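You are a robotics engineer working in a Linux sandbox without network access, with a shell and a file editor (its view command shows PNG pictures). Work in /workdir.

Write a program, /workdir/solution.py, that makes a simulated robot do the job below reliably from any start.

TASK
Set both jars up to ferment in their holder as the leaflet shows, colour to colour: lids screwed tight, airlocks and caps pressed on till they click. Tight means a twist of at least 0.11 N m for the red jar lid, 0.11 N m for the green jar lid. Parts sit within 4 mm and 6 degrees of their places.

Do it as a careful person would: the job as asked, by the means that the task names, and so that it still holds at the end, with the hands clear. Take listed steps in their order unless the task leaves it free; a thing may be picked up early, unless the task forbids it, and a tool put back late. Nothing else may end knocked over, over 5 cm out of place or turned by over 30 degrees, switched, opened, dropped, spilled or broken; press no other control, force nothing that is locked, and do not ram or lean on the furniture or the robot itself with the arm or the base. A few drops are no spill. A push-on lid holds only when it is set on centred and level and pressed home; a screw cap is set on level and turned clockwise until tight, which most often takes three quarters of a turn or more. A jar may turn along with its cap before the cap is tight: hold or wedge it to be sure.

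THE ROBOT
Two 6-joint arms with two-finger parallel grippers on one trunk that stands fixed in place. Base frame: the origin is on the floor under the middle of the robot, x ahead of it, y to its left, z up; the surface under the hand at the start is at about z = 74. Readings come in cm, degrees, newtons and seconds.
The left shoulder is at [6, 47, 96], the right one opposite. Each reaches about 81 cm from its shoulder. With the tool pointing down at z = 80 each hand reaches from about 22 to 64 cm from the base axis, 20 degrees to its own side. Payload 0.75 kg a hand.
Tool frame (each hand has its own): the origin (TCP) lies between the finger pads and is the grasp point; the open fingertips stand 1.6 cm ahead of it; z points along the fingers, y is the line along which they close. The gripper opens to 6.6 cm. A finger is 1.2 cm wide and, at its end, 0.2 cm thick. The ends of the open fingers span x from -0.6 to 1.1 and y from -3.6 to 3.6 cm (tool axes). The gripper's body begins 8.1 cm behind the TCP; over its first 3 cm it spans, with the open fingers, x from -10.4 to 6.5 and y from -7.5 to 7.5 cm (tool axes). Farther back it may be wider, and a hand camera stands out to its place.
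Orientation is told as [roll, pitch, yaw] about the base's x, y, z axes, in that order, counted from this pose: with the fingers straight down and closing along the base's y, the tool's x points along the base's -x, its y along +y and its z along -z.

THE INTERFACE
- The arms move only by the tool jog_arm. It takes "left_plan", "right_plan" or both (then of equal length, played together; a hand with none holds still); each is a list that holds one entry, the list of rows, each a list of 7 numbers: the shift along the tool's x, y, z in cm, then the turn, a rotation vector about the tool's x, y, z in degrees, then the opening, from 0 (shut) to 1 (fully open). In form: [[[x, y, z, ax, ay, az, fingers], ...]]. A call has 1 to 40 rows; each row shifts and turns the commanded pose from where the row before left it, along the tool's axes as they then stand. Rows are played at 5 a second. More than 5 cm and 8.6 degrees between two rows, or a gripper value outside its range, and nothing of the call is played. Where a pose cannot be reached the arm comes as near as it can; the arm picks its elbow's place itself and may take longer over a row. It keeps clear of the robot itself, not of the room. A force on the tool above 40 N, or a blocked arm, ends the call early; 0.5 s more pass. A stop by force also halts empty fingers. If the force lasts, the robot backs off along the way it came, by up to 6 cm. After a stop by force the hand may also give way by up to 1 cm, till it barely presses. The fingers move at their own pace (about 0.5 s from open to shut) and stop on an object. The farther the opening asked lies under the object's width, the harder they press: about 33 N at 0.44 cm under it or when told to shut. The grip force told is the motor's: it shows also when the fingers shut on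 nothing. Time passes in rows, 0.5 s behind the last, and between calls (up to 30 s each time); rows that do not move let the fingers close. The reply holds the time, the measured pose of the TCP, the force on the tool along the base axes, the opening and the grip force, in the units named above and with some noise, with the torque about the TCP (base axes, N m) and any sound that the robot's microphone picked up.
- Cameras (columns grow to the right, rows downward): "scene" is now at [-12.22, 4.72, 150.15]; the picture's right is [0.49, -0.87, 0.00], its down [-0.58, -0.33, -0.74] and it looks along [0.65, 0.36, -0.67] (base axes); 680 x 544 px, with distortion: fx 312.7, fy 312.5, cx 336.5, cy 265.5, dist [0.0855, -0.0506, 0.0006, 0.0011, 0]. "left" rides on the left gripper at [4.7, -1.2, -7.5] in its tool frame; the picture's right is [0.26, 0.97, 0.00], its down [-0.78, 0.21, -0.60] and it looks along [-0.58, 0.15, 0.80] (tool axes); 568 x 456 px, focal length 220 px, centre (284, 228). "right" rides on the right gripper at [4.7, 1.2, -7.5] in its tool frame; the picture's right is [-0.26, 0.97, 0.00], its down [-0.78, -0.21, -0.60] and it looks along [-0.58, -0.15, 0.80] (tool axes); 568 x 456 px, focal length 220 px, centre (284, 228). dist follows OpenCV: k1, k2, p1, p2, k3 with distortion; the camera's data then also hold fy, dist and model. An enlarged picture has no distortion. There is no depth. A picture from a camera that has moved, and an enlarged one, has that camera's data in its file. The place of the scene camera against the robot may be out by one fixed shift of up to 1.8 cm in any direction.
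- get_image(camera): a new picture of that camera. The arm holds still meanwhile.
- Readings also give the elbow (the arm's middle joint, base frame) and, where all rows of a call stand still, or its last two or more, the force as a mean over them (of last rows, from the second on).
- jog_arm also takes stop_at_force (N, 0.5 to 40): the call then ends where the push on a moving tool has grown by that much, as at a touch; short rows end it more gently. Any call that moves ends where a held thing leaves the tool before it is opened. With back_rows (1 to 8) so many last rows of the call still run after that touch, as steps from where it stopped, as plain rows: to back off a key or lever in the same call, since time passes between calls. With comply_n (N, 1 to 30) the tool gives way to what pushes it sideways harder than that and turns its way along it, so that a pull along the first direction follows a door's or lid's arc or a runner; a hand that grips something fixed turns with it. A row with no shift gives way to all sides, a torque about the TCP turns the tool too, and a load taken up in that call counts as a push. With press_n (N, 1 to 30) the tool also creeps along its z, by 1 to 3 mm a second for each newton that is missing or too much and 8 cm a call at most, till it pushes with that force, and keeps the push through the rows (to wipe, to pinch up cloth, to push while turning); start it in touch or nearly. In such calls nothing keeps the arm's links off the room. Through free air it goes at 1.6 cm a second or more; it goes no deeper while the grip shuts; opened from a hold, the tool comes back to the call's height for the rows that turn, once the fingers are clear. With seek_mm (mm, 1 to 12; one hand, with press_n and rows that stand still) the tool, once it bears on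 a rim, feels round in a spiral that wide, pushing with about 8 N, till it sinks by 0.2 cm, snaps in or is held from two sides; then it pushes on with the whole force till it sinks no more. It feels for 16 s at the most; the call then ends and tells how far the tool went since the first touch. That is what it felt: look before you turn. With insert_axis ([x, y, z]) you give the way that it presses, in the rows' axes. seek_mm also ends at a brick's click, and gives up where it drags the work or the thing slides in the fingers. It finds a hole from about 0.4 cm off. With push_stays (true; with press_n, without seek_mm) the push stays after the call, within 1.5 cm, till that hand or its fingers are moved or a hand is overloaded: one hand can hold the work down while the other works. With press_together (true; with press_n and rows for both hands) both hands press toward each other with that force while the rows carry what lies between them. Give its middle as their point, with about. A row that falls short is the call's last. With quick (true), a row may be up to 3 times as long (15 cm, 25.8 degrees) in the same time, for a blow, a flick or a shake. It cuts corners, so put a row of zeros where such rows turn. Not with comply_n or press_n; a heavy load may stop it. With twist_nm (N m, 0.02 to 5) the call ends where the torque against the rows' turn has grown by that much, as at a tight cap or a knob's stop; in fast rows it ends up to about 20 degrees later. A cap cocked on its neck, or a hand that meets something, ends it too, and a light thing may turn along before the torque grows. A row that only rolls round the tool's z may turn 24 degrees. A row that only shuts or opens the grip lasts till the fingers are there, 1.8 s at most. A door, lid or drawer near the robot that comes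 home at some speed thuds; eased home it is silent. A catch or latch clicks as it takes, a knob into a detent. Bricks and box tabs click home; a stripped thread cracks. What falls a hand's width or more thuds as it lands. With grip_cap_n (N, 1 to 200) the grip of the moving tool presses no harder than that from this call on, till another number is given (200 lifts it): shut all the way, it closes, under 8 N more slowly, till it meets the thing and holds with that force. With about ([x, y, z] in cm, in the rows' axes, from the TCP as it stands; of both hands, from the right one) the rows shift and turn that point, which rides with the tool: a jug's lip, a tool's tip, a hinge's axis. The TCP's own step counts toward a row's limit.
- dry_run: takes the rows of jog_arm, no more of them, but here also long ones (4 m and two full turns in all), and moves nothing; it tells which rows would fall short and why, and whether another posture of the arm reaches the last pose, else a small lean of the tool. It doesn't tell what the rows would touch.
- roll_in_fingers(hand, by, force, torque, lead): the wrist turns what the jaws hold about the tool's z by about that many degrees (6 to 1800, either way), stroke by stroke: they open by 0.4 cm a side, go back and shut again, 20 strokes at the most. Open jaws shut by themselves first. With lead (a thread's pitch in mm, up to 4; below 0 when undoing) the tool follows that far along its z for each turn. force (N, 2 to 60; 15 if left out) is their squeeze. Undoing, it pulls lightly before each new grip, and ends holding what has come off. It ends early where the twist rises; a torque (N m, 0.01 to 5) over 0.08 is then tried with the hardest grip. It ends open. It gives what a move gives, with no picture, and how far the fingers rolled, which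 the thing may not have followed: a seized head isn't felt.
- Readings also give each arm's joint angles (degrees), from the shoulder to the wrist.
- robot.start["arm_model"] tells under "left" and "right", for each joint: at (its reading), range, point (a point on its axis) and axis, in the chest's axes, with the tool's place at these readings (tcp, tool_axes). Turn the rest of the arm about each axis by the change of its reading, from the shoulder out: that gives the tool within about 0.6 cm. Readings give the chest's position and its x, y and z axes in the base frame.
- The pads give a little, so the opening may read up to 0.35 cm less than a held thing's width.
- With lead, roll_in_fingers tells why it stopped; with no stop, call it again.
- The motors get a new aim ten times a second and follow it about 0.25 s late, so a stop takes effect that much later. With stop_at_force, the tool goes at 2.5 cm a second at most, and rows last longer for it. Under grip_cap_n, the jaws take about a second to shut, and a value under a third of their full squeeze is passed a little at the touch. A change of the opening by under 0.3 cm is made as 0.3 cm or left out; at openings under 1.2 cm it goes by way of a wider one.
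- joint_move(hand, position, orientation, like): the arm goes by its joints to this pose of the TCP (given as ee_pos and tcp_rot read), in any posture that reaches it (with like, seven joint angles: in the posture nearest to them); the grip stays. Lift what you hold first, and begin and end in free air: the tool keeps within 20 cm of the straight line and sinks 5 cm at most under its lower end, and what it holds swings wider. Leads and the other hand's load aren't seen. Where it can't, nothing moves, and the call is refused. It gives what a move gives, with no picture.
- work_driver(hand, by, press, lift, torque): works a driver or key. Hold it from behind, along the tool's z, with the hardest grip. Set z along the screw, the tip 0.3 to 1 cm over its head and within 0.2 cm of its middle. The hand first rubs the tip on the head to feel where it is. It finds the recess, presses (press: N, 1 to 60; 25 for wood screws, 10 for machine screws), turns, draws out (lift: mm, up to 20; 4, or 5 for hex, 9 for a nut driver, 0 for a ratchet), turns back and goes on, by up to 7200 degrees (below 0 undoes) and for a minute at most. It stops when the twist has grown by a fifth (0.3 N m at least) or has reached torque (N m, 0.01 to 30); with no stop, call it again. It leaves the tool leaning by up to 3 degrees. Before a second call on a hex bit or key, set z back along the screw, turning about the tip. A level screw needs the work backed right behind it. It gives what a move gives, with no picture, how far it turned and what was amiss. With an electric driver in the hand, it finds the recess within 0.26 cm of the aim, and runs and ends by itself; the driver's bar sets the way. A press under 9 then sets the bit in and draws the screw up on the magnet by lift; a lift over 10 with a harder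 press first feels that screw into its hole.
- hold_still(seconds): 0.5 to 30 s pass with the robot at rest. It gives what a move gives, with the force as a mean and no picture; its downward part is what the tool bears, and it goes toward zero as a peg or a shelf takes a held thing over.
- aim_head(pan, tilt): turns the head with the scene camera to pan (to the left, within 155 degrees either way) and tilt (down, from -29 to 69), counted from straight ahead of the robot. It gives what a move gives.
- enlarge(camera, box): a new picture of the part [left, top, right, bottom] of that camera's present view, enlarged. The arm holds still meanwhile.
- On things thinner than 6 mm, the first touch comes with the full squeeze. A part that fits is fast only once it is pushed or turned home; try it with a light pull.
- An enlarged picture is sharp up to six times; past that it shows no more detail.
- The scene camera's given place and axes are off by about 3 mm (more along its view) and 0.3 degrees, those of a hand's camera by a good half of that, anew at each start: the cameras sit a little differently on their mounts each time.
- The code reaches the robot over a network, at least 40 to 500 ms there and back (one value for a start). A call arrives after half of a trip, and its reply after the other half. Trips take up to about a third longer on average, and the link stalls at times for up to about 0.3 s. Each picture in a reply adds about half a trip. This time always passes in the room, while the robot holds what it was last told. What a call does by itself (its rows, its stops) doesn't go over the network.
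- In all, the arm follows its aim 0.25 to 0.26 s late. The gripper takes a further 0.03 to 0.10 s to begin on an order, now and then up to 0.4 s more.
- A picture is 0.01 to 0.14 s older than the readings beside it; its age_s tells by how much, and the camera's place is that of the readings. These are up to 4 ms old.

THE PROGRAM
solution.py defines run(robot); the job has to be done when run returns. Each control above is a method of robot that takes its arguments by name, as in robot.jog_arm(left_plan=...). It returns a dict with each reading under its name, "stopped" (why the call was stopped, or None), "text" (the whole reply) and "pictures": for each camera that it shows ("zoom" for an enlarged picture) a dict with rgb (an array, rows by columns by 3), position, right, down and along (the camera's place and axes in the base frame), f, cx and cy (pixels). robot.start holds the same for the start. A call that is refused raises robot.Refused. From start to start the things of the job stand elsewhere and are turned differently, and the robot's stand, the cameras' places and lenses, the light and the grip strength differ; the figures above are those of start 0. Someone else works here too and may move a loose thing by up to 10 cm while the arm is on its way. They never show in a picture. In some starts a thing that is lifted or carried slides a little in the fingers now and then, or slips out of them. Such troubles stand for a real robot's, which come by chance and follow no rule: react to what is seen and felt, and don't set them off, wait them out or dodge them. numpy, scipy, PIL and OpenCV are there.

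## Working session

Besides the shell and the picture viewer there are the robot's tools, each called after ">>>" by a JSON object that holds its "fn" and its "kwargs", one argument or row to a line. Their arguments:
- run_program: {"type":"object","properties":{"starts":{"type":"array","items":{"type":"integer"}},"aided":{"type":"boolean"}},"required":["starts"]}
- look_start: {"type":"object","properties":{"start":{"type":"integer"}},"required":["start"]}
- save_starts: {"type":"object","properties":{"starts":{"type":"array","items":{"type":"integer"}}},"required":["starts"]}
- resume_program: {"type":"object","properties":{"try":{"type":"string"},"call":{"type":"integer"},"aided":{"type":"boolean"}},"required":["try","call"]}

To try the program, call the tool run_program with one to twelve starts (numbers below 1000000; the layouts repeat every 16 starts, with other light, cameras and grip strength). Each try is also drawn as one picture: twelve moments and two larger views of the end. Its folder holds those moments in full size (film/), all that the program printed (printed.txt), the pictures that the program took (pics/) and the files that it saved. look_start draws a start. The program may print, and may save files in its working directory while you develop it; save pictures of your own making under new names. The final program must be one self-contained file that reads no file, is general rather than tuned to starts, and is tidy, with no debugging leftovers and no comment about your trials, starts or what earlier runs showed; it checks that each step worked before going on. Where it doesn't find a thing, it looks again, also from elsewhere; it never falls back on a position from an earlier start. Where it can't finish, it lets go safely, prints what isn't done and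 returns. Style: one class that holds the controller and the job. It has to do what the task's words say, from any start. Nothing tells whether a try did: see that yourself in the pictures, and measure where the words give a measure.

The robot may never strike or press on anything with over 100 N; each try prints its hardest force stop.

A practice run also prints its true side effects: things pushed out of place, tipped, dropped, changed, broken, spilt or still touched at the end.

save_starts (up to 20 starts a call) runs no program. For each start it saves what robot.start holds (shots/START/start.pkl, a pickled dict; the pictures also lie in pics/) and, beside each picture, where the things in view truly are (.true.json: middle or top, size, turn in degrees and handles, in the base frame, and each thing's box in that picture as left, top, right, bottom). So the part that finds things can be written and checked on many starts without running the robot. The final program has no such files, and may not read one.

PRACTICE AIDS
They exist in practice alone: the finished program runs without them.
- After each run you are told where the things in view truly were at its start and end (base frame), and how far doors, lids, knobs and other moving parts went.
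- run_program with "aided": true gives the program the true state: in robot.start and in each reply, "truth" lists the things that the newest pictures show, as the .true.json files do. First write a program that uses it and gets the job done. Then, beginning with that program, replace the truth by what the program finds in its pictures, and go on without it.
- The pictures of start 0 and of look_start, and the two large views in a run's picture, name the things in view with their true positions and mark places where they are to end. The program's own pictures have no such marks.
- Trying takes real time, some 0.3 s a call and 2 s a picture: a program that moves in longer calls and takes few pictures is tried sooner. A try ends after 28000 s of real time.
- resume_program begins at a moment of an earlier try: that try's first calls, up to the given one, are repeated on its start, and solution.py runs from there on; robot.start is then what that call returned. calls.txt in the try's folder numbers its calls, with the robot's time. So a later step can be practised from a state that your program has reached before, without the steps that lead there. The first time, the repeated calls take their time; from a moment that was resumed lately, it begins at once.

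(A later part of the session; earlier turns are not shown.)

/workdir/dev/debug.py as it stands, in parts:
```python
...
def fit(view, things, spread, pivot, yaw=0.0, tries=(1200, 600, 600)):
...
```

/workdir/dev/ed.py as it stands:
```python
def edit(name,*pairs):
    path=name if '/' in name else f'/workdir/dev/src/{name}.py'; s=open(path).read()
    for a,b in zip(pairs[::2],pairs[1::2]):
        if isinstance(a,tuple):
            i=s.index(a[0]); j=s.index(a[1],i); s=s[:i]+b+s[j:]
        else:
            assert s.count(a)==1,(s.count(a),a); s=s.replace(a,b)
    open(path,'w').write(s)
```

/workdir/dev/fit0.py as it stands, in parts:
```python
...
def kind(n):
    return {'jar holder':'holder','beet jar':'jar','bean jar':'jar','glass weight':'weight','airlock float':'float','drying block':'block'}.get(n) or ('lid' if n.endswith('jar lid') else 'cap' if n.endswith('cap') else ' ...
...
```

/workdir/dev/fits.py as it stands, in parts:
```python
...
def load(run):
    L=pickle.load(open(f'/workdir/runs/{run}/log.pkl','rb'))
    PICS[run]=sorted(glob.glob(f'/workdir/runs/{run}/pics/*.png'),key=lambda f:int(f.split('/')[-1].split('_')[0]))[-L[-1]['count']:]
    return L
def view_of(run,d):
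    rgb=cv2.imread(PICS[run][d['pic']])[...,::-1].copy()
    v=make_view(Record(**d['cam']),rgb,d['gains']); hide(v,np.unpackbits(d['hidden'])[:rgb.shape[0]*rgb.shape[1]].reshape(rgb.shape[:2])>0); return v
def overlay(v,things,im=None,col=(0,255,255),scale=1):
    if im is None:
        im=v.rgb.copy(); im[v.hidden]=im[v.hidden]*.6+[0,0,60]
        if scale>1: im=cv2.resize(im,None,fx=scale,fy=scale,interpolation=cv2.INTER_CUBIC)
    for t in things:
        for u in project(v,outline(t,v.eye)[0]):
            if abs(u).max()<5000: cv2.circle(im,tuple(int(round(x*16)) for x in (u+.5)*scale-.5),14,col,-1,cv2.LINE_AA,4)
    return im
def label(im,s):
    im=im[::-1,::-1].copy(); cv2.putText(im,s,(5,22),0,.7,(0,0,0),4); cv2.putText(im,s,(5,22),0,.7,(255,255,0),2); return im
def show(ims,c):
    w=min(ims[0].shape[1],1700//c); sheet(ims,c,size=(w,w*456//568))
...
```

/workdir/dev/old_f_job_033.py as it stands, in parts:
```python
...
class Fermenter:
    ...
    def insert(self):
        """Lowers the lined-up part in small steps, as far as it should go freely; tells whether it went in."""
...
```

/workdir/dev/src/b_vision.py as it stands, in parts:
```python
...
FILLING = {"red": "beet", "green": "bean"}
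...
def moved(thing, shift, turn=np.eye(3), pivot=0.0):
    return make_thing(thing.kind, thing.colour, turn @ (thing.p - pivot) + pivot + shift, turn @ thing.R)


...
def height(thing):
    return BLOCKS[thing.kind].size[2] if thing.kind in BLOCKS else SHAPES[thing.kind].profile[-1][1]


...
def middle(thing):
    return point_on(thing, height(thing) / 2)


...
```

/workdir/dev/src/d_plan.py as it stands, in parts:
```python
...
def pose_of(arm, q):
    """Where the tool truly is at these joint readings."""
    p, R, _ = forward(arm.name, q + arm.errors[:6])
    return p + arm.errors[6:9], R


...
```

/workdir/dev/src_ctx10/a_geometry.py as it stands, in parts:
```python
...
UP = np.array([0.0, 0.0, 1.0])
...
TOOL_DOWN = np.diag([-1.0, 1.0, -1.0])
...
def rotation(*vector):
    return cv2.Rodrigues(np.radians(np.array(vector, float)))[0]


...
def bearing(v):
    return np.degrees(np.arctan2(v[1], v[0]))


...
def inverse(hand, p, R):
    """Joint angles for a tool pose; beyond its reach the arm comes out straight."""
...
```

```bash
cd /workdir/dev; sed -n '/install jar green/,/TROUBLE the green jar does/p' ../runs/044_start64/trace.txt | head -60 | cut -c1-170; python3 - <<'E'
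from fits import *
L=load('044_start64')
for d in L:
    if d['type']=='call' and 64<=d['n']<=110 and d['reply'].get('truth') and d['name']=='jog_arm':
        T={t['name']:t for t in d['reply']['truth']}; r=d['reply']
        print(d['n'],[(T[k]['centre'],T[k]['tilt']) for k in('bean jar','jar holder') if k in T],r.get('left_ee_pos'),r.get('left_ft_force'),r.get('left_opening'),r.get('left_finger_force'))
E
python3 fits.py 044_start64 "70<n<93 and k=='jar'" 4
```

```text
[62] t144 cpu19 install jar green
   [62] tilt 25 cost 0.4
[62] t144 cpu19 pick jar 
   [66] fit jarx1 q0.68 shift [ 0.04 -0.03  0.  ] turn [ 0. -0. -0.]
   [68] grasp error [ 0.05 -0.1   0.01] force [-4.4, 0.1, 0.9]
   [69] width 5.84
[71] t173 cpu20 line_up
   [75] fit jarx1 q0.46 shift [0.06 0.11 0.02] turn [-0.3  1.5  0. ]
   [75] fit jarx1 q0.50 shift [ 0.17 -0.11  0.07] turn [ 2.4  4.6 -0. ]
   [75] fit holderx1 q0.65 shift [ 0.01 -0.02 -0.02] turn [-0.  -0.   0.1]
   [75] miss [-0.3   0.26 -3.08] radial -0.39 across 0.08 lean 1.0 steer -0.36 in -0.70 0.23
   [76]   creep [-0.31  0.22 -3.07] behind 0.25 [5.5, -3.2, 11.2]
   [77]   creep [-0.34  0.21 -3.06] behind 0.49 [3.1, -2.6, 14.0]
   [78]   creep [-0.37  0.2  -3.05] behind 0.73 [5.0, -3.2, 15.0]
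   [80] fit jarx1 q0.42 shift [ 0.08  0.04 -0.11] turn [-0.3  1.5 -0. ]
   [80] fit jarx1 q0.50 shift [ 0.2  -0.07 -0.06] turn [1.2 4.2 0. ]
   [80] slid
   [80] fit holderx1 q0.65 shift [ 0.    0.01 -0.  ] turn [-0.  0.  0.]
   [80] close miss [-0.07  0.14 -3.02] across 0.09
   [81]   creep [-0.04  0.07 -2.99] behind 0.23 [5.4, -2.9, 16.3]
   [82]   creep [-0.06  0.03 -2.97] behind 0.46 [3.5, -2.0, 18.9]
   [83]   creep [-0.12  0.03 -2.95] behind 0.70 [-1.0, -1.9, 24.1]
   [85] fit jarx1 q0.52 shift [ 0.03 -0.16 -0.05] turn [1.2 0.8 0. ]
   [85] fit jarx1 q0.44 shift [ 0.04 -0.16 -0.05] turn [ 1.1  0.8 -0. ]
   [85] fit holderx1 q0.66 shift [ 0.   -0.01 -0.  ] turn [-0.  0.  0.]
   [85] close miss [-0.07  0.05 -2.91] across 0.01
   [86]   creep [-0.09  0.04 -2.9 ] behind 0.25 [-2.5, -0.5, 25.3]
   [87]   creep [-0.18  0.11 -2.88] behind 0.48 [-0.2, -1.0, 27.4]
   [88]   creep [-0.19  0.08 -2.68] behind 0.54 [-0.7, -1.1, 27.4]
   [89]   creep [-0.17 -0.   -2.48] behind 0.59 [-2.2, 0.0, 27.0]
   [90]   creep [-0.11 -0.1  -2.34] behind 0.70 [2.2, -0.6, 29.2]
   [92] fit jarx1 q0.45 shift [ 0.01 -0.06 -0.05] turn [-0.   0.9  0. ]
   [92] fit jarx1 q0.42 shift [ 0.07 -0.03 -0.12] turn [-0.4  2.4  0. ]
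   [92] TROUBLE the green jar does not sit in the fingers as it should 
[110] t231 cpu25 install jar green
[110] t231 cpu25 inspect jar
   [119] fit jarx1 q0.87 shift [ 0.05 -0.   -0.04] turn [-0.  0. -0.]
   [119] fit jarx1 q0.83 shift [ 0.02 -0.03 -0.03] turn [-0.  0. -0.]
   [119] fit jarx1 q0.79 shift [ 0.09  0.03 -0.  ] turn [-0.  0.  0.]
   [119] fit jarx1 q0.35 shift [0.34 0.82 0.  ] turn [-0.  -0.  -2.1]
   [119] fit jarx1 q0.30 shift [-0.83 -2.2   0.01] turn [ 0.   0.  -8.5]
   [119] fit jarx1 q0.32 shift [0.41 0.88 0.05] turn [0.  0.  4.5]
   [119] fit jarx1 q0.36 shift [ 0.5  -0.34  0.04] turn [ 0.  -0.  -7.8]
   [119] fit jarx1 q0.33 shift [ 1.79 -1.9   0.05] turn [-0.   0.   5.2]
   [119] fit jarx1 q0.35 shift [ 0.89  1.48 -0.04] turn [-0.   0.   2.8]
   [119] fit jarx1 q0.38 shift [2.57 1.19 0.01] turn [-0.   0.   8.7]
   [119] fit jarx1 q0.35 shift [ 1.78 -0.36  0.07] turn [ 0.  -0.   0.9]
   [119] fit jarx1 q0.36 shift [ 1.39 -0.44 -0.02] turn [ 0.  -0.  -3.3]
   [119] fit jarx1 q0.36 shift [1.74 0.58 0.06] turn [0.  0.  3.1]
   [119] fit jarx1 q0.37 shift [0.09 0.49 0.02] turn [0.  0.  6.8]
   [119] fit jarx1 q0.32 shift [ 1.96 -0.57  0.01] turn [-0.   0.  -1.8]
   [119] fit jarx1 q0.37 shift [-0.34  1.04  0.09] turn [0.  0.  8.5]
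   [119] fit jarx1 q0.38 shift [-0.12  0.81 -0.12] turn [ 0.   0.  -0.2]
   [119] fit jarx1 q0.30 shift [0.69 3.01 0.11] turn [0.  0.  5.7]
   [119] fit jarx1 q0.37 shift [-0.43  0.4  -0.04] turn [0.  0.  1.1]
   [119] fit jarx1 q0.30 shift [-1.01 -0.33  0.02] turn [  0.    0.  -13.6]
   [119] fit jarx1 q0.35 shift [-0.83  1.52  0.04] turn [-0.  -0.  17.4]
   [119] fit jarx1 q0.37 shift [-1.64  0.82  0.05] turn [-0.  -0.  -5.4]
   [119] fit jarx1 q0.30 shift [-1.55 -2.26 -0.06] turn [  0.   0. -10.]
   [119] fit jarx1 q0.38 shift [-1.61  1.12  0.15] turn [ 0.   0.  -0.1]
64 [([56.4, 54.3, 79.7], 0), ([44.5, 27.3, 75.5], 0)] [52.98, 52.8, 88.39] [0.1, 0.2, 2.0] 6.59 0.1
67 [([56.4, 54.3, 79.7], 0), ([44.5, 27.3, 75.5], 0)] [55.47, 53.96, 83.63] [-5.0, -1.1, 1.5] 6.59 0.2
68 [([56.4, 54.3, 79.7], 0), ([44.5, 27.3, 75.5], 0)] [56.56, 54.2, 81.79] [-4.4, 0.1, 0.9] 6.59 0.1
69 [([56.4, 54.2, 79.8], 0), ([44.5, 27.3, 75.5], 0)] [56.6, 54.25, 81.78] [-4.7, -0.6, 0.6] 5.84 30.9
70 [([56.8, 54.2, 80.8], 0), ([44.5, 27.3, 75.5], 0)] [57.18, 54.37, 85.45] [1.9, -0.1, -6.3] 5.59 30.8
71 [([49.9, 27.0, 83.6], 2), ([44.5, 27.3, 75.5], 0)] [50.14, 26.8, 88.7] [0.2, -0.5, -1.0] 5.59 30.8
72 [([50.6, 26.0, 83.7], 3), ([44.5, 27.3, 75.5], 0)] [50.81, 25.86, 88.8] [-4.9, 2.2, -3.7] 5.59 30.0
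73 [([50.4, 26.3, 82.7], 1), ([44.5, 27.3, 75.5], 0)] [50.75, 26.16, 87.82] [1.8, -2.9, 11.1] 5.59 30.8
76 [([50.4, 26.3, 82.7], 2), ([44.5, 27.3, 75.5], 0)] [50.68, 26.24, 87.81] [5.5, -3.2, 11.2] 5.59 31.3
77 [([50.4, 26.4, 82.7], 2), ([44.5, 27.3, 75.5], 0)] [50.66, 26.28, 87.8] [3.1, -2.6, 14.0] 5.59 31.5
78 [([50.3, 26.4, 82.7], 2), ([44.5, 27.3, 75.5], 0)] [50.62, 26.34, 87.78] [5.0, -3.2, 15.0] 5.59 30.9
81 [([50.3, 26.5, 82.7], 3), ([44.5, 27.3, 75.5], 0)] [50.54, 26.44, 87.75] [5.4, -2.9, 16.3] 5.59 30.8
82 [([50.3, 26.5, 82.7], 3), ([44.5, 27.3, 75.5], 0)] [50.52, 26.49, 87.73] [3.5, -2.0, 18.9] 5.59 31.5
83 [([50.3, 26.5, 82.7], 3), ([44.5, 27.3, 75.5], 0)] [50.52, 26.5, 87.71] [-1.0, -1.9, 24.1] 5.59 31.2
86 [([50.3, 26.5, 82.7], 3), ([44.5, 27.3, 75.5], 0)] [50.52, 26.5, 87.7] [-2.5, -0.5, 25.3] 5.59 31.4
87 [([50.3, 26.5, 82.7], 3), ([44.5, 27.3, 75.5], 0)] [50.55, 26.45, 87.68] [-0.2, -1.0, 27.4] 5.59 30.6
88 [([50.3, 26.5, 82.7], 4), ([44.5, 27.3, 75.5], 0)] [50.49, 26.52, 87.48] [-0.7, -1.1, 27.4] 5.59 30.6
89 [([50.2, 26.6, 82.7], 4), ([44.5, 27.3, 75.5], 0)] [50.4, 26.65, 87.28] [-2.2, 0.0, 27.0] 5.59 31.1
90 [([50.2, 26.7, 82.6], 6), ([44.5, 27.3, 75.5], 0)] [50.31, 26.74, 87.13] [2.2, -0.6, 29.2] 5.59 31.0
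93 [([35.4, 49.2, 104.3], 6), ([44.5, 27.3, 75.5], 0)] [35.24, 49.34, 109.63] [4.0, -0.5, -1.2] 5.56 30.3
94 [([27.6, 51.7, 104.5], 2), ([44.5, 27.3, 75.5], 0)] [28.09, 51.84, 109.78] [3.6, -0.3, -2.3] 5.56 30.4
103 [([42.7, 18.2, 82.5], 7), ([44.5, 27.3, 75.5], 0)] [42.79, 18.23, 87.69] [-3.1, 2.7, -2.5] 5.56 30.2
104 [([42.1, 17.9, 79.9], 3), ([44.5, 27.3, 75.5], 0)] [42.3, 17.75, 85.01] [-1.4, -2.0, 8.3] 5.56 30.5
105 [([42.4, 17.4, 79.9], 4), ([44.5, 27.3, 75.5], 0)] [42.73, 17.01, 84.84] [-10.3, 2.6, 30.0] 5.59 30.8
106 [([42.4, 17.4, 80.0], 5), ([44.5, 27.3, 75.5], 0)] [42.76, 16.99, 84.92] [-1.3, -0.7, -4.5] 5.56 30.8
107 [([42.0, 17.4, 79.8], 0), ([44.5, 27.3, 75.5], 0)] [42.73, 16.92, 84.98] [-1.5, 0.4, -2.3] 6.57 0.3
108 [([42.0, 17.4, 79.8], 0), ([44.5, 27.3, 75.5], 0)] [41.97, 21.05, 91.33] [4.3, -2.5, -1.8] 6.57 0.0
```

View /workdir/pics/a.png

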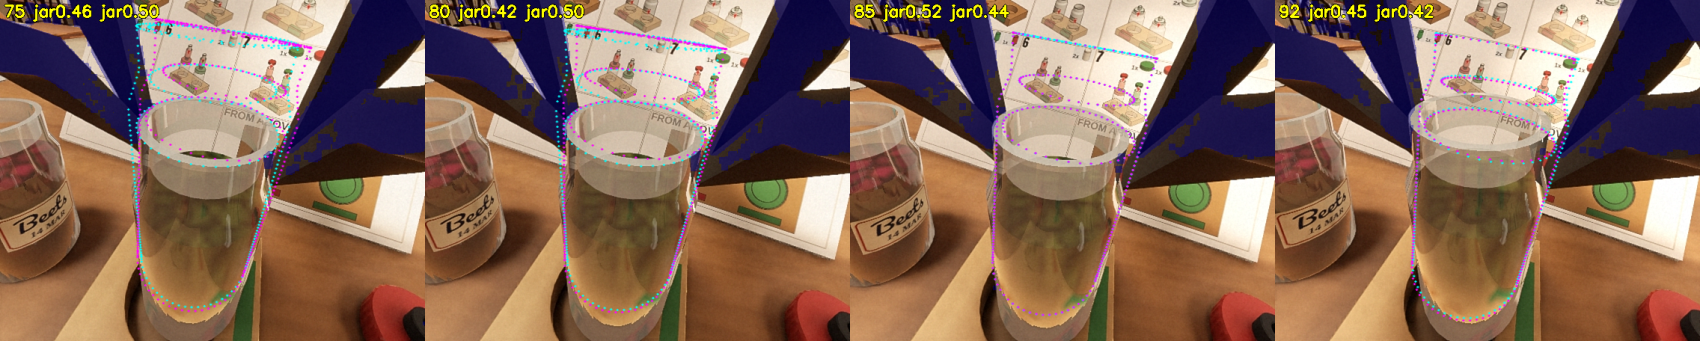

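```bash
cd /workdir/dev; cat > slides2.py <<'E'
# true slides of held things in the tool frame, call by call (aided runs)
from fits import *
for run in sys.argv[1:]:
    L=pickle.load(open(f'/workdir/runs/{run}/log.pkl','rb')); last={}
    for d in L:
        if d['type']!='call' or d['name']!='jog_arm' or not d['reply'].get('truth'): continue
        r=d['reply']; h='left' if 'left_plan' in d['args'] else 'right'
        if r[h+'_finger_force']<10 or r[h+'_opening']<.5: last.pop(h,None); continue
        p=np.array(r[h+'_ee_pos']); R=Rotation.from_euler('xyz',r[h+'_tcp_rot'],degrees=True).as_matrix()@TOOL_DOWN
        T=[t for t in r['truth'] if t['name'] not in('jar holder','leaflet')]
        if h in last: T=[t for t in T if t['name']==last[h][0]]
        if not T: continue
        w=r[h+'_opening']
        t=min(T,key=lambda t:np.linalg.norm(np.array(t['centre'])-p)+3*min(abs(w-x) for x in list(t['size'])+[1.35]*('weight' in t['name']))); loc=(np.array(t['centre'])-p)@R
        if h in last:
            dl=loc-last[h][1]; mv=np.linalg.norm(p-last[h][3])
            if np.linalg.norm(dl)>.45+.012*mv or abs(w-last[h][2])>.18: print(run,d['n'],t['name'],'slide',R@dl,'width',last[h][2],w,'moved %.1f'%mv,'tilt',last[h][4],t['tilt'],'F',r[h+'_ft_force'])
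        last[h]=(t['name'],loc,w,p,t['tilt'])
E
python3 slides2.py $(cd ../runs; ls -d 035_* 036_* 037_* 038_* 041_* 042_* 044_*) 2>&1 | cut -c1-170 | awk 'NR<=90'
```

```text
035_start1 409 green jar lid slide [-0.28  0.27  0.5 ] width 5.8 5.8 moved 1.0 tilt 1 1 F [-9.8, 3.5, 7.8]
035_start1 414 green jar lid slide [-0.28  0.12  0.53] width 5.75 5.7 moved 1.1 tilt 1 1 F [-7.9, 2.2, 5.4]
035_start1 419 green jar lid slide [-0.26  0.31  0.49] width 5.7 5.7 moved 1.1 tilt 2 1 F [-10.0, 2.2, 7.0]
035_start1 424 green jar lid slide [-0.28  0.28  0.56] width 5.83 5.8 moved 1.2 tilt 1 1 F [-9.0, 2.4, 7.4]
035_start1 429 green jar lid slide [-0.29  0.16  0.57] width 5.7 5.65 moved 1.1 tilt 1 1 F [-8.1, 1.7, 6.3]
035_start1 434 green jar lid slide [-0.32  0.29  0.71] width 5.75 5.7 moved 1.4 tilt 2 3 F [-8.2, -1.0, 13.7]
035_start1 439 green jar lid slide [-0.2  -0.23  1.15] width 5.83 5.65 moved 1.8 tilt 1 0 F [-6.2, -0.4, 13.8]
035_start1 444 green jar lid slide [-0.3   0.27  0.62] width 5.75 5.72 moved 1.2 tilt 1 3 F [-8.9, -0.3, 16.2]
035_start1 526 red jar lid slide [-0.2   0.23  0.38] width 5.7 5.7 moved 0.9 tilt 1 1 F [-8.4, 3.9, 6.6]
035_start1 531 red jar lid slide [-0.17 -0.02  0.5 ] width 5.75 5.62 moved 1.2 tilt 1 1 F [-6.0, -0.1, 13.6]
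035_start1 536 red jar lid slide [-0.19 -0.18  0.64] width 5.8 5.62 moved 1.2 tilt 1 1 F [-5.6, -1.4, 13.5]
035_start1 577 green airlock slide [-0.42 -0.34  0.45] width 3.17 3.17 moved 17.8 tilt 90 91 F [1.9, 1.7, 1.5]
035_start1 594 green airlock slide [0.75 0.47 0.42] width 3.15 3.15 moved 27.3 tilt 90 13 F [-3.5, 1.5, 0.2]
035_start1 635 red airlock slide [0.66 0.03 0.35] width 3.17 3.17 moved 23.0 tilt 89 1 F [5.6, -4.6, -2.1]
035_start3 270 red jar lid slide [-0.26  0.44 -0.24] width 5.78 5.78 moved 0.6 tilt 1 1 F [-8.5, 4.4, 6.6]
035_start3 275 red jar lid slide [-0.31  0.43 -0.24] width 5.59 5.62 moved 0.7 tilt 1 1 F [-8.5, 5.4, 5.6]
035_start3 280 red jar lid slide [-0.27  0.42 -0.2 ] width 5.78 5.74 moved 0.9 tilt 1 1 F [-7.3, 3.6, 5.7]
035_start3 285 red jar lid slide [-0.18  0.46 -0.15] width 5.78 5.78 moved 0.6 tilt 1 1 F [-4.6, 0.9, 6.2]
035_start3 290 red jar lid slide [-0.19  0.43 -0.13] width 5.62 5.62 moved 0.8 tilt 1 2 F [-6.7, -0.3, 14.7]
035_start3 348 green jar lid slide [-0.33  0.56 -0.15] width 5.62 5.62 moved 0.8 tilt 1 1 F [-4.7, 2.2, 6.8]
035_start3 353 green jar lid slide [-0.34  0.63 -0.15] width 5.78 5.78 moved 0.7 tilt 0 0 F [-4.8, 0.3, 6.2]
035_start3 358 green jar lid slide [-0.41  0.55 -0.17] width 5.78 5.78 moved 0.6 tilt 0 1 F [-4.4, 0.5, 5.6]
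035_start3 363 green jar lid slide [-0.39  0.59 -0.14] width 5.59 5.59 moved 0.6 tilt 1 0 F [-4.4, 1.3, 5.5]
035_start3 368 green jar lid slide [-0.34  0.59 -0.08] width 5.78 5.78 moved 0.9 tilt 1 1 F [-3.0, -2.9, 12.1]
035_start3 373 green jar lid slide [-0.33  0.58 -0.06] width 5.74 5.78 moved 0.8 tilt 1 1 F [-5.4, -2.9, 14.1]
035_start3 430 red airlock slide [-0.64 -0.59  0.17] width 3.04 3.04 moved 28.7 tilt 90 0 F [4.7, -2.2, -2.9]
035_start3 516 green airlock slide [ 0.47 -0.54  0.33] width 3.15 3.15 moved 22.6 tilt 91 9 F [3.4, -3.9, -1.5]
035_start4 46 bean jar slide [-0.27 -1.13 -0.05] width 5.82 5.82 moved 34.3 tilt 1 1 F [-4.5, 5.7, -3.6]
035_start4 252 glass weight slide [-0.31 -1.35  0.59] width 1.38 1.38 moved 34.6 tilt 0 1 F [-4.9, 4.7, -0.3]
035_start4 351 green jar lid slide [ 0.38 -0.53  0.93] width 5.73 5.7 moved 1.1 tilt 0 1 F [-3.5, 1.3, 6.3]
035_start4 356 green jar lid slide [ 0.31 -0.34  0.94] width 5.66 5.66 moved 1.1 tilt 0 1 F [-5.7, 2.1, 8.1]
035_start4 361 green jar lid slide [ 0.39 -0.35  0.95] width 5.79 5.79 moved 1.1 tilt 1 1 F [-3.1, -0.1, 5.8]
035_start4 366 green jar lid slide [ 0.36 -0.47  0.92] width 5.73 5.7 moved 1.1 tilt 0 1 F [-6.6, 2.8, 5.1]
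035_start4 371 green jar lid slide [ 0.36 -0.42  0.98] width 5.66 5.63 moved 1.3 tilt 0 2 F [-5.5, -1.3, 15.0]
035_start4 376 green jar lid slide [ 0.32 -0.93  1.48] width 5.76 5.63 moved 1.9 tilt 1 0 F [-6.2, 0.7, 13.4]
035_start4 381 green jar lid slide [ 0.41 -1.    1.22] width 5.79 5.63 moved 1.6 tilt 0 0 F [-6.5, 0.2, 15.1]
035_start4 425 red jar lid slide [ 0.26 -0.45  0.63] width 5.76 5.76 moved 1.0 tilt 0 1 F [-5.6, 2.0, 5.7]
035_start4 430 red jar lid slide [ 0.32 -0.54  0.59] width 5.63 5.63 moved 0.9 tilt 1 1 F [-6.2, 0.9, 6.8]
035_start4 435 red jar lid slide [ 0.22 -0.62  0.62] width 5.79 5.76 moved 1.0 tilt 0 0 F [-5.4, 0.9, 5.4]
035_start4 440 red jar lid slide [ 0.32 -0.58  0.66] width 5.79 5.76 moved 0.9 tilt 1 0 F [-6.2, 2.1, 6.7]
035_start4 445 red jar lid slide [ 0.19 -0.64  0.59] width 5.63 5.63 moved 0.9 tilt 0 1 F [-5.2, -2.4, 14.8]
035_start4 450 red jar lid slide [ 0.28 -0.9   0.76] width 5.79 5.63 moved 1.1 tilt 1 0 F [-5.2, -0.6, 14.2]
035_start4 455 red jar lid slide [ 0.24 -0.96  0.79] width 5.79 5.63 moved 1.2 tilt 1 0 F [-6.7, -0.2, 15.0]
035_start4 460 red jar lid slide [ 0.22 -1.02  0.81] width 5.79 5.63 moved 1.3 tilt 1 0 F [-6.1, 0.1, 13.6]
035_start4 465 red jar lid slide [ 0.23 -1.03  0.91] width 5.79 5.63 moved 1.3 tilt 1 0 F [-5.9, -0.8, 15.5]
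035_start4 522 green airlock slide [-1.26  0.96 -0.9 ] width 3.2 3.2 moved 26.3 tilt 91 1 F [3.7, -5.9, -0.4]
035_start4 561 red airlock slide [ 0.57  1.66 -0.47] width 3.1 3.1 moved 21.8 tilt 90 2 F [4.6, -2.9, -1.4]
035_start6 327 red jar lid slide [-0.42  0.21  0.28] width 5.8 5.8 moved 0.6 tilt 0 0 F [-6.2, 2.9, 4.7]
035_start6 332 red jar lid slide [-0.52  0.73  0.49] width 5.71 5.67 moved 0.9 tilt 0 0 F [-7.5, 5.5, 6.3]
035_start6 337 red jar lid slide [-0.6   0.67  0.5 ] width 5.72 5.71 moved 0.9 tilt 0 0 F [-7.4, 4.7, 6.2]
035_start6 342 red jar lid slide [-0.55  0.77  0.5 ] width 5.8 5.8 moved 0.8 tilt 0 0 F [-7.2, 2.9, 5.4]
035_start6 347 red jar lid slide [-0.58  0.71  0.45] width 5.67 5.67 moved 0.9 tilt 0 1 F [-6.6, 3.6, 5.8]
035_start6 352 red jar lid slide [-0.57  0.57  0.57] width 5.74 5.67 moved 1.1 tilt 0 0 F [-4.5, -0.6, 12.8]
035_start6 357 red jar lid slide [-0.5   0.63  0.64] width 5.81 5.8 moved 1.0 tilt 1 0 F [-6.9, 0.5, 14.2]
035_start6 399 green jar lid slide [-0.41  0.04  0.3 ] width 5.62 5.62 moved 0.6 tilt 1 0 F [-5.7, 2.9, 7.5]
035_start6 404 green jar lid slide [-0.57  0.57  0.49] width 5.78 5.78 moved 1.2 tilt 0 0 F [-6.0, 2.9, 6.8]
035_start6 409 green jar lid slide [-0.58  0.64  0.48] width 5.74 5.74 moved 1.3 tilt 0 0 F [-5.7, 3.6, 5.1]
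035_start6 414 green jar lid slide [-0.61  0.53  0.44] width 5.62 5.62 moved 1.0 tilt 0 1 F [-5.3, 1.5, 6.0]
035_start6 419 green jar lid slide [-0.6   0.55  0.48] width 5.78 5.78 moved 1.2 tilt 0 0 F [-5.7, 2.1, 6.3]
035_start6 424 green jar lid slide [-0.5   0.61  0.51] width 5.72 5.72 moved 1.1 tilt 0 1 F [-4.9, -2.6, 14.5]
035_start6 429 green jar lid slide [-0.57  0.5   0.59] width 5.71 5.62 moved 1.2 tilt 1 0 F [-3.1, -2.8, 13.8]
035_start6 458 red airlock slide [ 0.08  1.13 -0.74] width 3.08 3.08 moved 19.9 tilt 90 61 F [-2.4, 4.6, -0.1]
035_start6 459 red airlock slide [ 0.15  0.92 -0.77] width 3.08 3.08 moved 12.9 tilt 61 1 F [-0.2, 0.0, 1.3]
036_start10 274 green jar lid slide [ 0.08  0.16 -0.56] width 5.73 5.73 moved 0.6 tilt 0 1 F [-4.7, 3.1, 5.6]
036_start10 279 green jar lid slide [ 0.11  0.2  -0.58] width 5.77 5.77 moved 0.5 tilt 1 1 F [-4.8, 2.8, 7.2]
036_start10 284 green jar lid slide [-0.    0.12 -0.52] width 5.62 5.62 moved 0.6 tilt 0 0 F [-4.4, 2.4, 6.9]
036_start10 289 green jar lid slide [-0.    0.17 -0.53] width 5.77 5.73 moved 0.5 tilt 0 1 F [-6.0, 1.2, 4.9]
036_start10 294 green jar lid slide [ 0.08  0.26 -0.47] width 5.77 5.73 moved 0.5 tilt 0 3 F [-6.4, -2.4, 15.3]
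036_start10 299 green jar lid slide [-0.02  0.16 -0.49] width 5.66 5.62 moved 0.5 tilt 0 1 F [-6.9, -2.1, 15.4]
036_start10 360 red jar lid slide [-0.1   0.13 -0.56] width 5.77 5.77 moved 0.8 tilt 0 0 F [-5.7, 0.9, 7.0]
036_start10 365 red jar lid slide [-0.06  0.18 -0.57] width 5.62 5.62 moved 0.7 tilt 0 1 F [-3.3, -1.5, 3.5]
036_start10 370 red jar lid slide [-0.04  0.25 -0.52] width 5.77 5.77 moved 0.8 tilt 1 1 F [-4.0, -0.6, 6.1]
036_start10 375 red jar lid slide [ 0.01  0.26 -0.54] width 5.77 5.73 moved 0.8 tilt 0 1 F [-5.3, 0.9, 5.4]
036_start10 380 red jar lid slide [-0.04  0.18 -0.45] width 5.62 5.62 moved 0.5 tilt 1 1 F [-6.3, -3.6, 15.3]
036_start10 420 green airlock slide [-0.34 -1.09  0.35] width 3.12 3.12 moved 22.5 tilt 90 1 F [3.5, -5.7, -2.5]
036_start10 481 red airlock slide [-0.78 -1.18  0.12] width 3.04 3.04 moved 21.4 tilt 90 0 F [0.8, 0.5, 1.3]
036_start11 291 green jar lid slide [ 0.09 -0.57  0.14] width 5.78 5.78 moved 0.7 tilt 1 1 F [-5.5, 2.5, 5.8]
036_start11 296 green jar lid slide [ 0.11 -0.59  0.24] width 5.76 5.76 moved 0.7 tilt 1 1 F [-4.7, 1.1, 4.6]
036_start11 301 green jar lid slide [ 0.12 -0.57  0.26] width 5.59 5.59 moved 0.7 tilt 1 1 F [-4.4, 1.6, 5.2]
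036_start11 306 green jar lid slide [ 0.05 -0.56  0.2 ] width 5.78 5.78 moved 0.5 tilt 0 0 F [-4.9, 1.0, 3.8]
036_start11 311 green jar lid slide [ 0.13 -0.52  0.22] width 5.69 5.69 moved 0.7 tilt 1 1 F [-5.9, -0.9, 13.5]
036_start11 316 green jar lid slide [ 0.03 -0.79  0.23] width 5.71 5.62 moved 0.6 tilt 1 1 F [-3.1, -3.9, 12.9]
036_start11 377 red jar lid slide [ 0.18 -0.4   0.17] width 5.69 5.69 moved 0.4 tilt 0 0 F [-3.1, -0.4, 5.0]
036_start11 387 red jar lid slide [ 0.21 -0.4   0.21] width 5.69 5.69 moved 0.6 tilt 1 1 F [-5.6, 1.8, 6.0]
036_start11 392 red jar lid slide [ 0.19 -0.47  0.22] width 5.71 5.71 moved 0.6 tilt 1 1 F [-4.1, 0.3, 5.3]
036_start11 397 red jar lid slide [ 0.23 -0.46  0.19] width 5.78 5.78 moved 0.6 tilt 0 1 F [-2.1, -5.1, 14.0]
036_start11 402 red jar lid slide [ 0.22 -0.36  0.18] width 5.69 5.66 moved 0.5 tilt 0 1 F [-3.4, -3.6, 14.4]
036_start11 475 red airlock slide [-0.74  0.55  0.4 ] width 3.05 3.05 moved 30.0 tilt 90 91 F [0.4, 0.9, 2.0]
036_start12 338 green jar lid slide [ 0.33 -0.3  -0.51] width 5.78 5.74 moved 0.3 tilt 1 1 F [-7.5, 2.0, 5.3]
036_start12 343 green jar lid slide [ 0.28 -0.27 -0.55] width 5.81 5.78 moved 0.4 tilt 1 1 F [-8.4, 3.0, 5.7]
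```

```bash
cd /workdir/dev; python3 - <<'E'
s=open('slides2.py').read()
s=s.replace("last={}\n","last={}; arms=[d for d in L if d['type']=='end']\n    if not arms: continue\n    arms=arms[0]['arms']\n")
s=s.replace("        T=[t for t in r['truth'] if t['name'] not in","        p,R=pose_of(arms[h],inverse(h,p,R))\n        T=[t for t in r['truth'] if t['name'] not in")
s=s.replace("if np.linalg.norm(dl)>.45+.012*mv or abs(w-last[h][2])>.18:","if np.linalg.norm(dl)>.3+.008*mv and not ('lid' in t['name'] and 86<t['centre'][2]<87.3) and r[h+'_ft_force'][2]<7:")
open('slides2.py','w').write(s)
E
python3 slides2.py $(cd ../runs; ls -d 036_* 037_* 038_* 041_* 042_* 044_*) 2>&1 | cut -c1-150 | sed 's/_start/:/; s/ F .*//' | awk 'NR<=60'
```

```text
036:10 70 bean jar slide [-0.66 -0.82 -0.23] width 5.81 5.81 moved 41.2 tilt 1 0
036:10 113 beet jar slide [-1.3  -0.92  0.05] width 5.81 5.81 moved 26.3 tilt 0 0
036:10 155 glass weight slide [-1.44 -0.98  0.11] width 1.4 1.4 moved 28.5 tilt 0 1
036:10 203 glass weight slide [-0.2   1.35  0.06] width 1.4 1.4 moved 34.5 tilt 0 2
036:10 245 green jar lid slide [-0.31  1.39  0.05] width 5.66 5.66 moved 22.5 tilt 0 0
036:10 315 red jar lid slide [-0.03  0.62 -0.07] width 5.77 5.77 moved 19.6 tilt 0 0
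036:10 402 green airlock slide [-0.95 -0.8   0.1 ] width 3.04 3.04 moved 35.8 tilt 90 90
036:10 420 green airlock slide [-0.96  1.67  0.59] width 3.12 3.12 moved 22.4 tilt 90 1
036:10 464 red airlock slide [-0.48  1.41  0.11] width 3.04 3.04 moved 36.3 tilt 90 90
036:10 481 red airlock slide [-1.73 -0.77  0.29] width 3.04 3.04 moved 21.7 tilt 90 0
036:10 524 airlock float slide [-0.26 -0.43  0.01] width 1.87 1.87 moved 23.3 tilt 0 0
036:10 617 green airlock cap slide [-0.62 -0.72  0.07] width 3.82 3.82 moved 23.2 tilt 0 0
036:10 700 red airlock cap slide [-0.47  1.27  0.16] width 3.86 3.86 moved 35.4 tilt 0 1
036:11 70 bean jar slide [-0.51 -0.19  0.07] width 5.83 5.83 moved 26.4 tilt 1 0
036:11 156 glass weight slide [-0.98 -0.99 -0.12] width 1.37 1.37 moved 27.2 tilt 0 1
036:11 202 glass weight slide [-0.93 -1.25 -0.14] width 1.37 1.37 moved 24.2 tilt 0 1
036:11 245 green jar lid slide [ 1.36 -1.47 -0.04] width 5.62 5.62 moved 37.6 tilt 0 1
036:11 332 red jar lid slide [ 0.61 -0.01  0.2 ] width 5.71 5.71 moved 29.4 tilt 0 0
036:11 419 green airlock slide [-0.86 -0.28  0.28] width 3.07 3.07 moved 43.2 tilt 90 90
036:11 435 green airlock slide [ 0.2  -0.41  0.72] width 3.12 3.02 moved 20.5 tilt 91 1
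036:11 475 red airlock slide [ 0.82 -1.84  0.3 ] width 3.05 3.05 moved 30.1 tilt 90 91
036:11 493 red airlock slide [ 0.22 -1.02  0.95] width 3.12 3.12 moved 25.6 tilt 90 6
036:11 578 airlock float slide [-0.51 -0.27 -0.03] width 1.85 1.85 moved 29.7 tilt 1 1
036:11 715 red airlock cap slide [-0.92 -0.8  -0.16] width 3.89 3.89 moved 29.8 tilt 1 0
036:12 87 bean jar slide [-1.49  0.21 -0.08] width 5.85 5.85 moved 24.5 tilt 1 0
036:12 129 beet jar slide [-0.59 -0.33 -0.13] width 5.81 5.81 moved 16.6 tilt 1 0
036:12 174 glass weight slide [-1.43 -0.1  -0.01] width 1.41 1.41 moved 31.8 tilt 0 2
036:12 236 glass weight slide [-1.26 -0.26 -0.06] width 1.37 1.37 moved 28.0 tilt 0 1
036:12 283 green jar lid slide [-0.79 -0.35  0.1 ] width 5.66 5.66 moved 23.3 tilt 0 1
036:12 384 red jar lid slide [-0.39 -0.31  0.02] width 5.66 5.66 moved 20.8 tilt 0 0
036:12 452 green airlock slide [-0.5  -0.24  0.04] width 3.04 3.04 moved 20.9 tilt 90 90
036:12 468 green airlock slide [-0.94 -0.07 -0.64] width 3.12 3.12 moved 22.1 tilt 90 0
036:12 514 red airlock slide [-0.33  1.28 -0.02] width 3.19 3.19 moved 26.4 tilt 90 44
036:12 515 red airlock slide [0.16 0.43 0.25] width 3.19 3.19 moved 8.5 tilt 44 0
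036:12 632 green airlock cap slide [-1.29 -0.25  0.02] width 3.88 3.88 moved 30.2 tilt 0 1
036:12 726 red airlock cap slide [0.2  0.83 0.06] width 3.88 3.88 moved 31.1 tilt 0 0
036:7 70 beet jar slide [ 0.95 -0.06 -0.06] width 5.84 5.84 moved 16.4 tilt 1 1
036:7 111 bean jar slide [ 0.77 -0.06 -0.09] width 5.82 5.82 moved 31.7 tilt 1 0
036:7 154 glass weight slide [0.59 0.01 0.  ] width 1.39 1.39 moved 18.4 tilt 0 0
036:7 197 glass weight slide [ 1.37 -0.58 -0.12] width 1.39 1.39 moved 29.0 tilt 0 1
036:7 240 red jar lid slide [ 1.44 -1.84 -0.03] width 5.69 5.69 moved 40.5 tilt 0 0
036:7 316 green jar lid slide [ 1.51 -1.64 -0.06] width 5.8 5.8 moved 29.1 tilt 0 0
036:7 388 red airlock slide [-1.11 -1.21 -0.32] width 3.15 3.15 moved 19.4 tilt 90 46
036:7 389 red airlock slide [-0.88 -0.79 -0.33] width 3.15 3.15 moved 14.3 tilt 46 0
036:7 431 green airlock slide [ 1.36 -0.71  0.16] width 3.19 3.19 moved 29.0 tilt 90 90
036:7 449 green airlock slide [-0.19 -2.41 -0.23] width 3.13 3.13 moved 21.6 tilt 90 23
036:7 450 green airlock slide [-0.25 -0.19 -0.44] width 3.13 3.13 moved 1.7 tilt 23 0
036:7 490 airlock float slide [-0.53 -0.25  0.06] width 1.85 1.85 moved 32.4 tilt 0 1
036:7 527 airlock float slide [-0.37 -0.2  -0.29] width 1.83 1.83 moved 17.4 tilt 0 0
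036:7 580 red airlock cap slide [-0.86 -0.4   0.08] width 3.89 3.89 moved 42.9 tilt 0 1
036:8 112 bean jar slide [ 0.06 -0.42  0.01] width 5.78 5.78 moved 15.4 tilt 1 1
036:8 392 red airlock slide [ 0.29 -0.4   0.14] width 3.12 3.12 moved 24.9 tilt 90 91
036:8 408 red airlock slide [ 0.57 -0.6   0.17] width 3.15 3.15 moved 24.0 tilt 90 0
036:8 468 green airlock slide [ 0.41 -0.08  0.53] width 3.12 3.12 moved 23.9 tilt 90 1
036:9 71 bean jar slide [ 0.73 -1.08 -0.07] width 5.8 5.8 moved 23.3 tilt 1 1
036:9 113 beet jar slide [ 0.52 -0.56  0.11] width 5.82 5.82 moved 14.6 tilt 1 1
036:9 201 glass weight slide [ 0.67 -1.1  -0.02] width 1.37 1.37 moved 22.9 tilt 0 1
036:9 253 green jar lid slide [ 0.15 -2.52  0.04] width 5.66 5.66 moved 33.1 tilt 0 3
036:9 449 green airlock slide [ 0.75 -1.76 -0.02] width 3.05 3.05 moved 24.9 tilt 90 90
036:9 466 green airlock slide [-2.11 -2.04 -0.87] width 3.19 3.19 moved 31.0 tilt 90 1
```

```bash
cd /workdir/dev; sed -i "s/if np.linalg.norm(dl)>.3+.008\*mv and/if (abs((R@dl)[2])>.4+.03*abs(t['tilt']-last[h][4]) or abs(w-last[h][2])>.2) and/" slides2.py; python3 slides2.py $(cd ../runs; ls -d 035_* 036_* 037_* 038_* 039_* 040_* 041_* 042_* 044_*) 2>&1 | cut -c1-150 | sed 's/_start/:/; s/ F .*//' | grep -v "tilt 9. 9" | awk 'NR<=40'
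```

```text
035:1 129 bean jar slide [ 0.19 -0.66  0.56] width 5.8 5.8 moved 19.6 tilt 7 9
035:1 138 bean jar slide [ 1.48  1.86 -0.58] width 5.8 5.8 moved 30.3 tilt 9 8
036:9 514 red airlock slide [-1.3  -0.05 -1.13] width 3.08 3.08 moved 22.4 tilt 89 90
038:47 446 green airlock slide [ 1.05  1.89 -1.38] width 3.04 3.04 moved 18.9 tilt 90 64
040:50 243 beet jar slide [ 0.07  0.02 -0.63] width 5.8 5.8 moved 19.5 tilt 0 1
040:52 100 bean jar slide [ 0.49 -0.2  -1.71] width 5.8 5.8 moved 3.2 tilt 90 110
040:52 101 bean jar slide [ 0.75  4.37 -5.04] width 5.8 5.8 moved 13.1 tilt 110 87
040:52 150 bean jar slide [-0.07 -0.17 -1.69] width 5.81 5.81 moved 3.3 tilt 90 111
040:52 152 bean jar slide [-0.3  -0.13  0.9 ] width 5.8 5.8 moved 10.8 tilt 66 51
044:64 70 bean jar slide [-0.23 -0.13 -2.64] width 5.84 5.59 moved 3.7 tilt 0 0
044:64 71 bean jar slide [ 0.2  -0.33 -0.49] width 5.59 5.59 moved 28.5 tilt 0 2
044:64 93 bean jar slide [-0.06  0.19 -0.78] width 5.59 5.56 moved 35.1 tilt 6 6
```

```bash
cd /workdir/dev; python3 - <<'E'
import sys; sys.path.insert(0,'/workdir/dev')
from ed import edit
edit('e_calib','''def frame_round(camera, points):''','''def fit_held(view, held, p, R):
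    """Finds the part that a tool at this pose holds; it may have slid down and tipped between the fingers."""
    pivot, yaw = p + R[:, 2], bearing(R[:, 1]) - 90
    firm = fit(view, [held], np.array([0.15, 0.12, 0.15, 1, 1, 0]), pivot, yaw)
    slides = [fit(view, [moved(held, -drop * UP)], np.array([0.6, 0.15, 0.6, 2, 7, 0]), pivot, yaw, [3000] * 2)
              for drop in np.arange(0.3 * height(held) if firm.quality < 0.6 else 1)]
    slid = max(slides, key=lambda result: result.merit)
    return slid if slid.merit > firm.merit + (0.06 if slid is slides[0] else 0.12) else firm


def frame_round(camera, points):''')
E
cat > t_held.py <<'E'
from fits import *
for run in sys.argv[1:]:
    L=load(run); qs=[]
    for d in L:
        if d['type']=='fit' and len(d['spread'])==6 and abs(d['spread'][1]-.12)<1e-6 and d['things'][0].kind in('jar','airlock'):
            qs.append('%s%.2f'%(d['things'][0].kind[0],d['quality']))
            if d['quality']<.6:
                v=view_of(run,d); R=rotation(0,0,d['yaw']); r=fit_held(v,d['things'][0],d['pivot']-R[:,2],R)
                print(run,d['n'],d['things'][0].kind,'q%.2f -> %.2f'%(d['quality'],r.quality),r.thing.p-d['things'][0].p,flush=True)
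    print(run,*qs)
E
python3 t_held.py 044_start64 $(cd ../runs; ls -d 043_* 038_*) 035_start1
```

```text
044_start64 75 jar q0.46 -> 0.67 [-0.47 -0.08 -3.03]
044_start64 80 jar q0.42 -> 0.66 [-0.41 -0.2  -3.06]
044_start64 85 jar q0.52 -> 0.64 [-0.14 -0.39 -2.99]
044_start64 92 jar q0.45 -> 0.68 [ 0.01 -0.61 -2.41]
044_start64 132 jar q0.59 -> 0.59 [-0.09 -0.01  0.01]
044_start64 141 jar q0.59 -> 0.59 [-0.  0.  0.]
044_start64 j0.46 j0.42 j0.52 j0.45 j0.59 j0.59 j0.80 j0.75 a0.88 a0.87 a0.95 a0.95
038_start47 132 jar q0.59 -> 0.73 [-0.1  -0.04 -0.75]
038_start47 j0.72 j0.68 j0.63 j0.59 a0.91 a0.91 a0.89 a0.93 a0.95
038_start48 j0.75 j0.74 j0.75 j0.76 a0.88 a0.87 a0.94 a0.95
038_start49 j0.62 j0.63 a0.93 a0.95 a0.94
038_start50 j0.76 j0.74 j0.79 j0.81 a0.95 a0.96 a0.93 a0.92
038_start51 j0.77 j0.73 j0.77 j0.77 a0.92 a0.92 a0.92 a0.95
038_start54 j0.76 j0.75 j0.75 j0.75 a0.96 a0.95 a0.86 a0.88
043_start56 j0.70 j0.70 j0.74 j0.76 a0.93 a0.95 a0.84 a0.89
043_start57 j0.61 j0.61 j0.77 j0.76 a0.91 a0.92 a0.94 a0.94 a0.91
043_start58 j0.75 j0.72 j0.81 j0.80 a0.94 a0.94 a0.96 a0.93
043_start59 j0.76 j0.77 j0.81 j0.77 a0.93 a0.93 a0.93 a0.93
043_start60 j0.74 j0.75 j0.84 j0.82 a0.96 a0.94 a0.97 a0.97
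043_start61 j0.74 j0.75 j0.79 j0.79 a0.92 a0.93 a0.94 a0.95
043_start62 j0.73 j0.70 j0.68 j0.68 a0.95 a0.95 a0.92 a0.89
043_start63 j0.75 j0.76 j0.66 j0.65 a0.92 a0.93 a0.93 a0.92
035_start1 j0.61 j0.63 j0.63 j0.63 j0.64 j0.62 j0.62 j0.63 j0.61 j0.67 j0.63 j0.79 j0.77 j0.79 j0.77 a0.91 a0.93 a0.91 a0.90
```

```bash
cd /workdir/dev; python3 - <<'E'
from fits import *
run='038_start47'; L=load(run); ims=[]
for d in L:
    if d['type']=='fit' and len(d['spread'])==6 and abs(d['spread'][1]-.12)<1e-6 and d['things'][0].kind in('jar',):
        v=view_of(run,d); R=rotation(0,0,d['yaw']); r=fit_held(v,d['things'][0],d['pivot']-R[:,2],R)
        print(d['n'],d['things'][0].colour,middle(d['out'][0]),middle(r.thing),[t['centre'] for t in d['truth'] if t['name']==FILLING[r.thing.colour]+' jar'])
        ims.append(label(overlay(v,r.things,overlay(v,d['out']),(255,0,255)),str(d['n'])))
show(ims[1:],3)
E
```

```text
74 red [55.33  6.71 85.36] [55.33  6.71 85.36] [[56.4, 7.8, 85.3]]
84 red [55.07  6.92 83.09] [55.07  6.92 83.09] [[56.2, 8.0, 83.0]]
120 green [46.34 12.33 85.42] [46.34 12.33 85.42] [[47.2, 13.3, 84.6]]
132 green [45.95 12.74 83.18] [45.71 12.8  82.38] [[46.8, 13.7, 82.4]]
```

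View /workdir/pics/a.png

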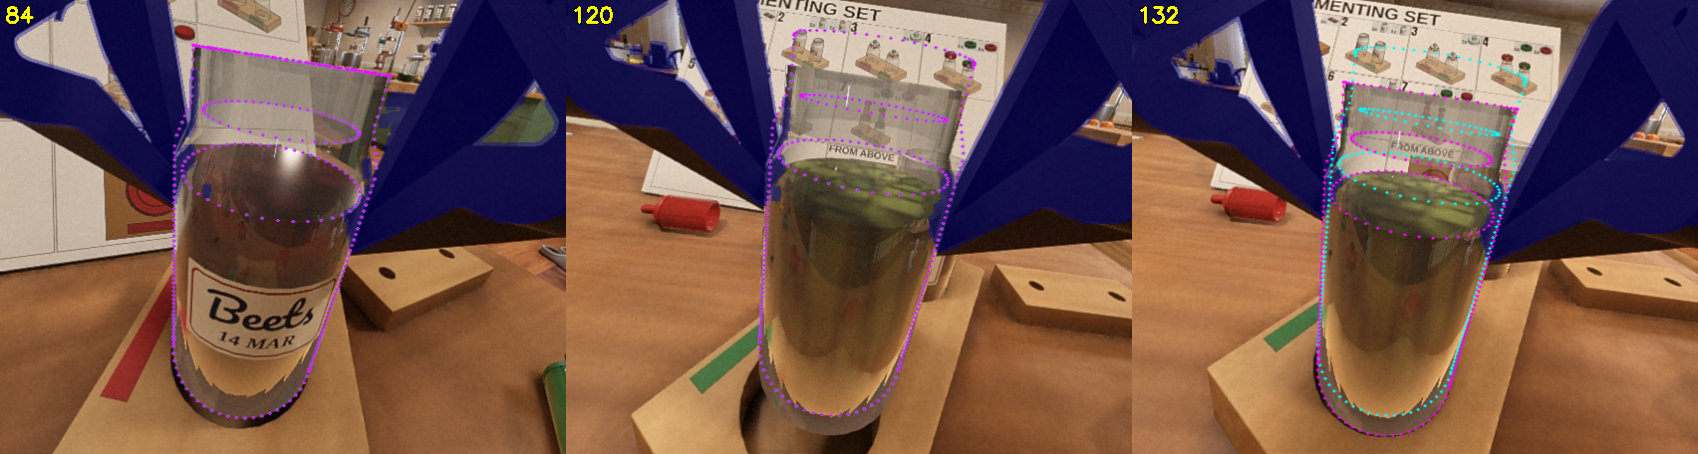

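```bash
cd /workdir/dev; cat > t_held.py <<'E'
from fits import *
kind=sys.argv[1]
for run in sys.argv[2:]:
    L=load(run); out=[]
    for d in L:
        if d['type']=='fit' and len(d['spread'])==6 and abs(d['spread'][1]-.12)<1e-6 and d['things'][0].kind==kind:
            v=view_of(run,d); held=d['things'][0]; name={'jar':FILLING.get(held.colour,'')+' jar','airlock':'%s airlock'%held.colour}[kind]
            z=[t['centre'][2] for t in d['truth'] if t['name']==name]
            if not z: continue
            R=[fit(v,[moved(held,-drop*UP)],np.array([0.6,0.15,0.6,2,7,0]),d['pivot'],d['yaw'],[3000]*2) for drop in np.arange(.3*height(held))]
            k=int(np.argmax([r.merit for r in R])); b=R[k]
            out.append('%+.1f'%(middle(d['out'][0])[2]-z[0])+('' if b.merit<d['quality']+.02 else '(%d:%+.1f,%+.2f)'%(k,middle(b.thing)[2]-z[0],b.merit-d['quality'])))
    print(run,*out,flush=True)
E
time python3 t_held.py jar $(cd ../runs; ls -d 035_* 036_* 037_* 038_* 040_start50 044_*)
```

```text
035_start1 +0.2 +0.2 +0.1 +0.2 +0.1 +0.2 +0.1 +0.2 +0.1 +0.1 +0.2 +0.1 +0.0 +0.0 +0.0
035_start3 -0.1 -0.1 -0.0 +0.0 -0.0
035_start4 -0.1 -0.0 -0.1 -0.1
035_start6 -0.0 -0.0 +0.0 +0.0
036_start10 +0.0 +0.0 +0.0 +0.1
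036_start11 +0.1 +0.1 +0.1 +0.1
036_start12 +0.0 +0.1 +0.0 -0.0
036_start7 -0.0 -0.1 +0.0 +0.0
036_start8 +0.1 +0.0 +0.0 +0.0 +0.1
036_start9 -0.1 -0.1 -0.1 +0.1
037_start13 +0.1 +0.0 +0.1 +0.0
037_start14 -0.0 +0.0 +0.0 +0.0
037_start15 +0.2 +0.2 +0.1 +0.1
037_start32 +0.0 -0.0 +0.1 +0.0
037_start33 +0.1 +0.2 +0.1 +0.1
037_start34 +0.1 +0.1 +0.1 +0.2
037_start35 +0.0 -0.0 +0.0 +0.0
037_start36 +0.0 +0.0 +0.1 +0.0
037_start37 +0.1 +0.1 +0.1 +0.1
037_start38 +0.0 -0.0 -0.1 -0.0
038_start47 +0.1 +0.1 +0.8(2:+0.0,+0.10) +0.8(1:-0.0,+0.14)
038_start48 -0.0 -0.0 +0.0 -0.0
038_start49 +0.1 +0.2
038_start50 +0.0 +0.0 +0.1 +0.0
038_start51 -0.1 -0.0 -0.0 -0.0
038_start54 +0.1 -0.1 -0.0 +0.0
040_start50 +0.0 -0.0 +0.1 +0.1
044_start64 +3.1(3:+0.0,+0.20) +3.0(3:-0.0,+0.22) +2.9(3:-0.0,+0.10) +2.4(2:-0.0,+0.20) -0.0 -0.0 +0.0 +0.0
044_start65 +0.1(0:+0.1,+0.03) +0.0 +0.0 +0.0
044_start69 +0.0 +0.1 +0.1 +0.1
real	1m11.866s
user	2m15.532s
sys	0m2.018s
```

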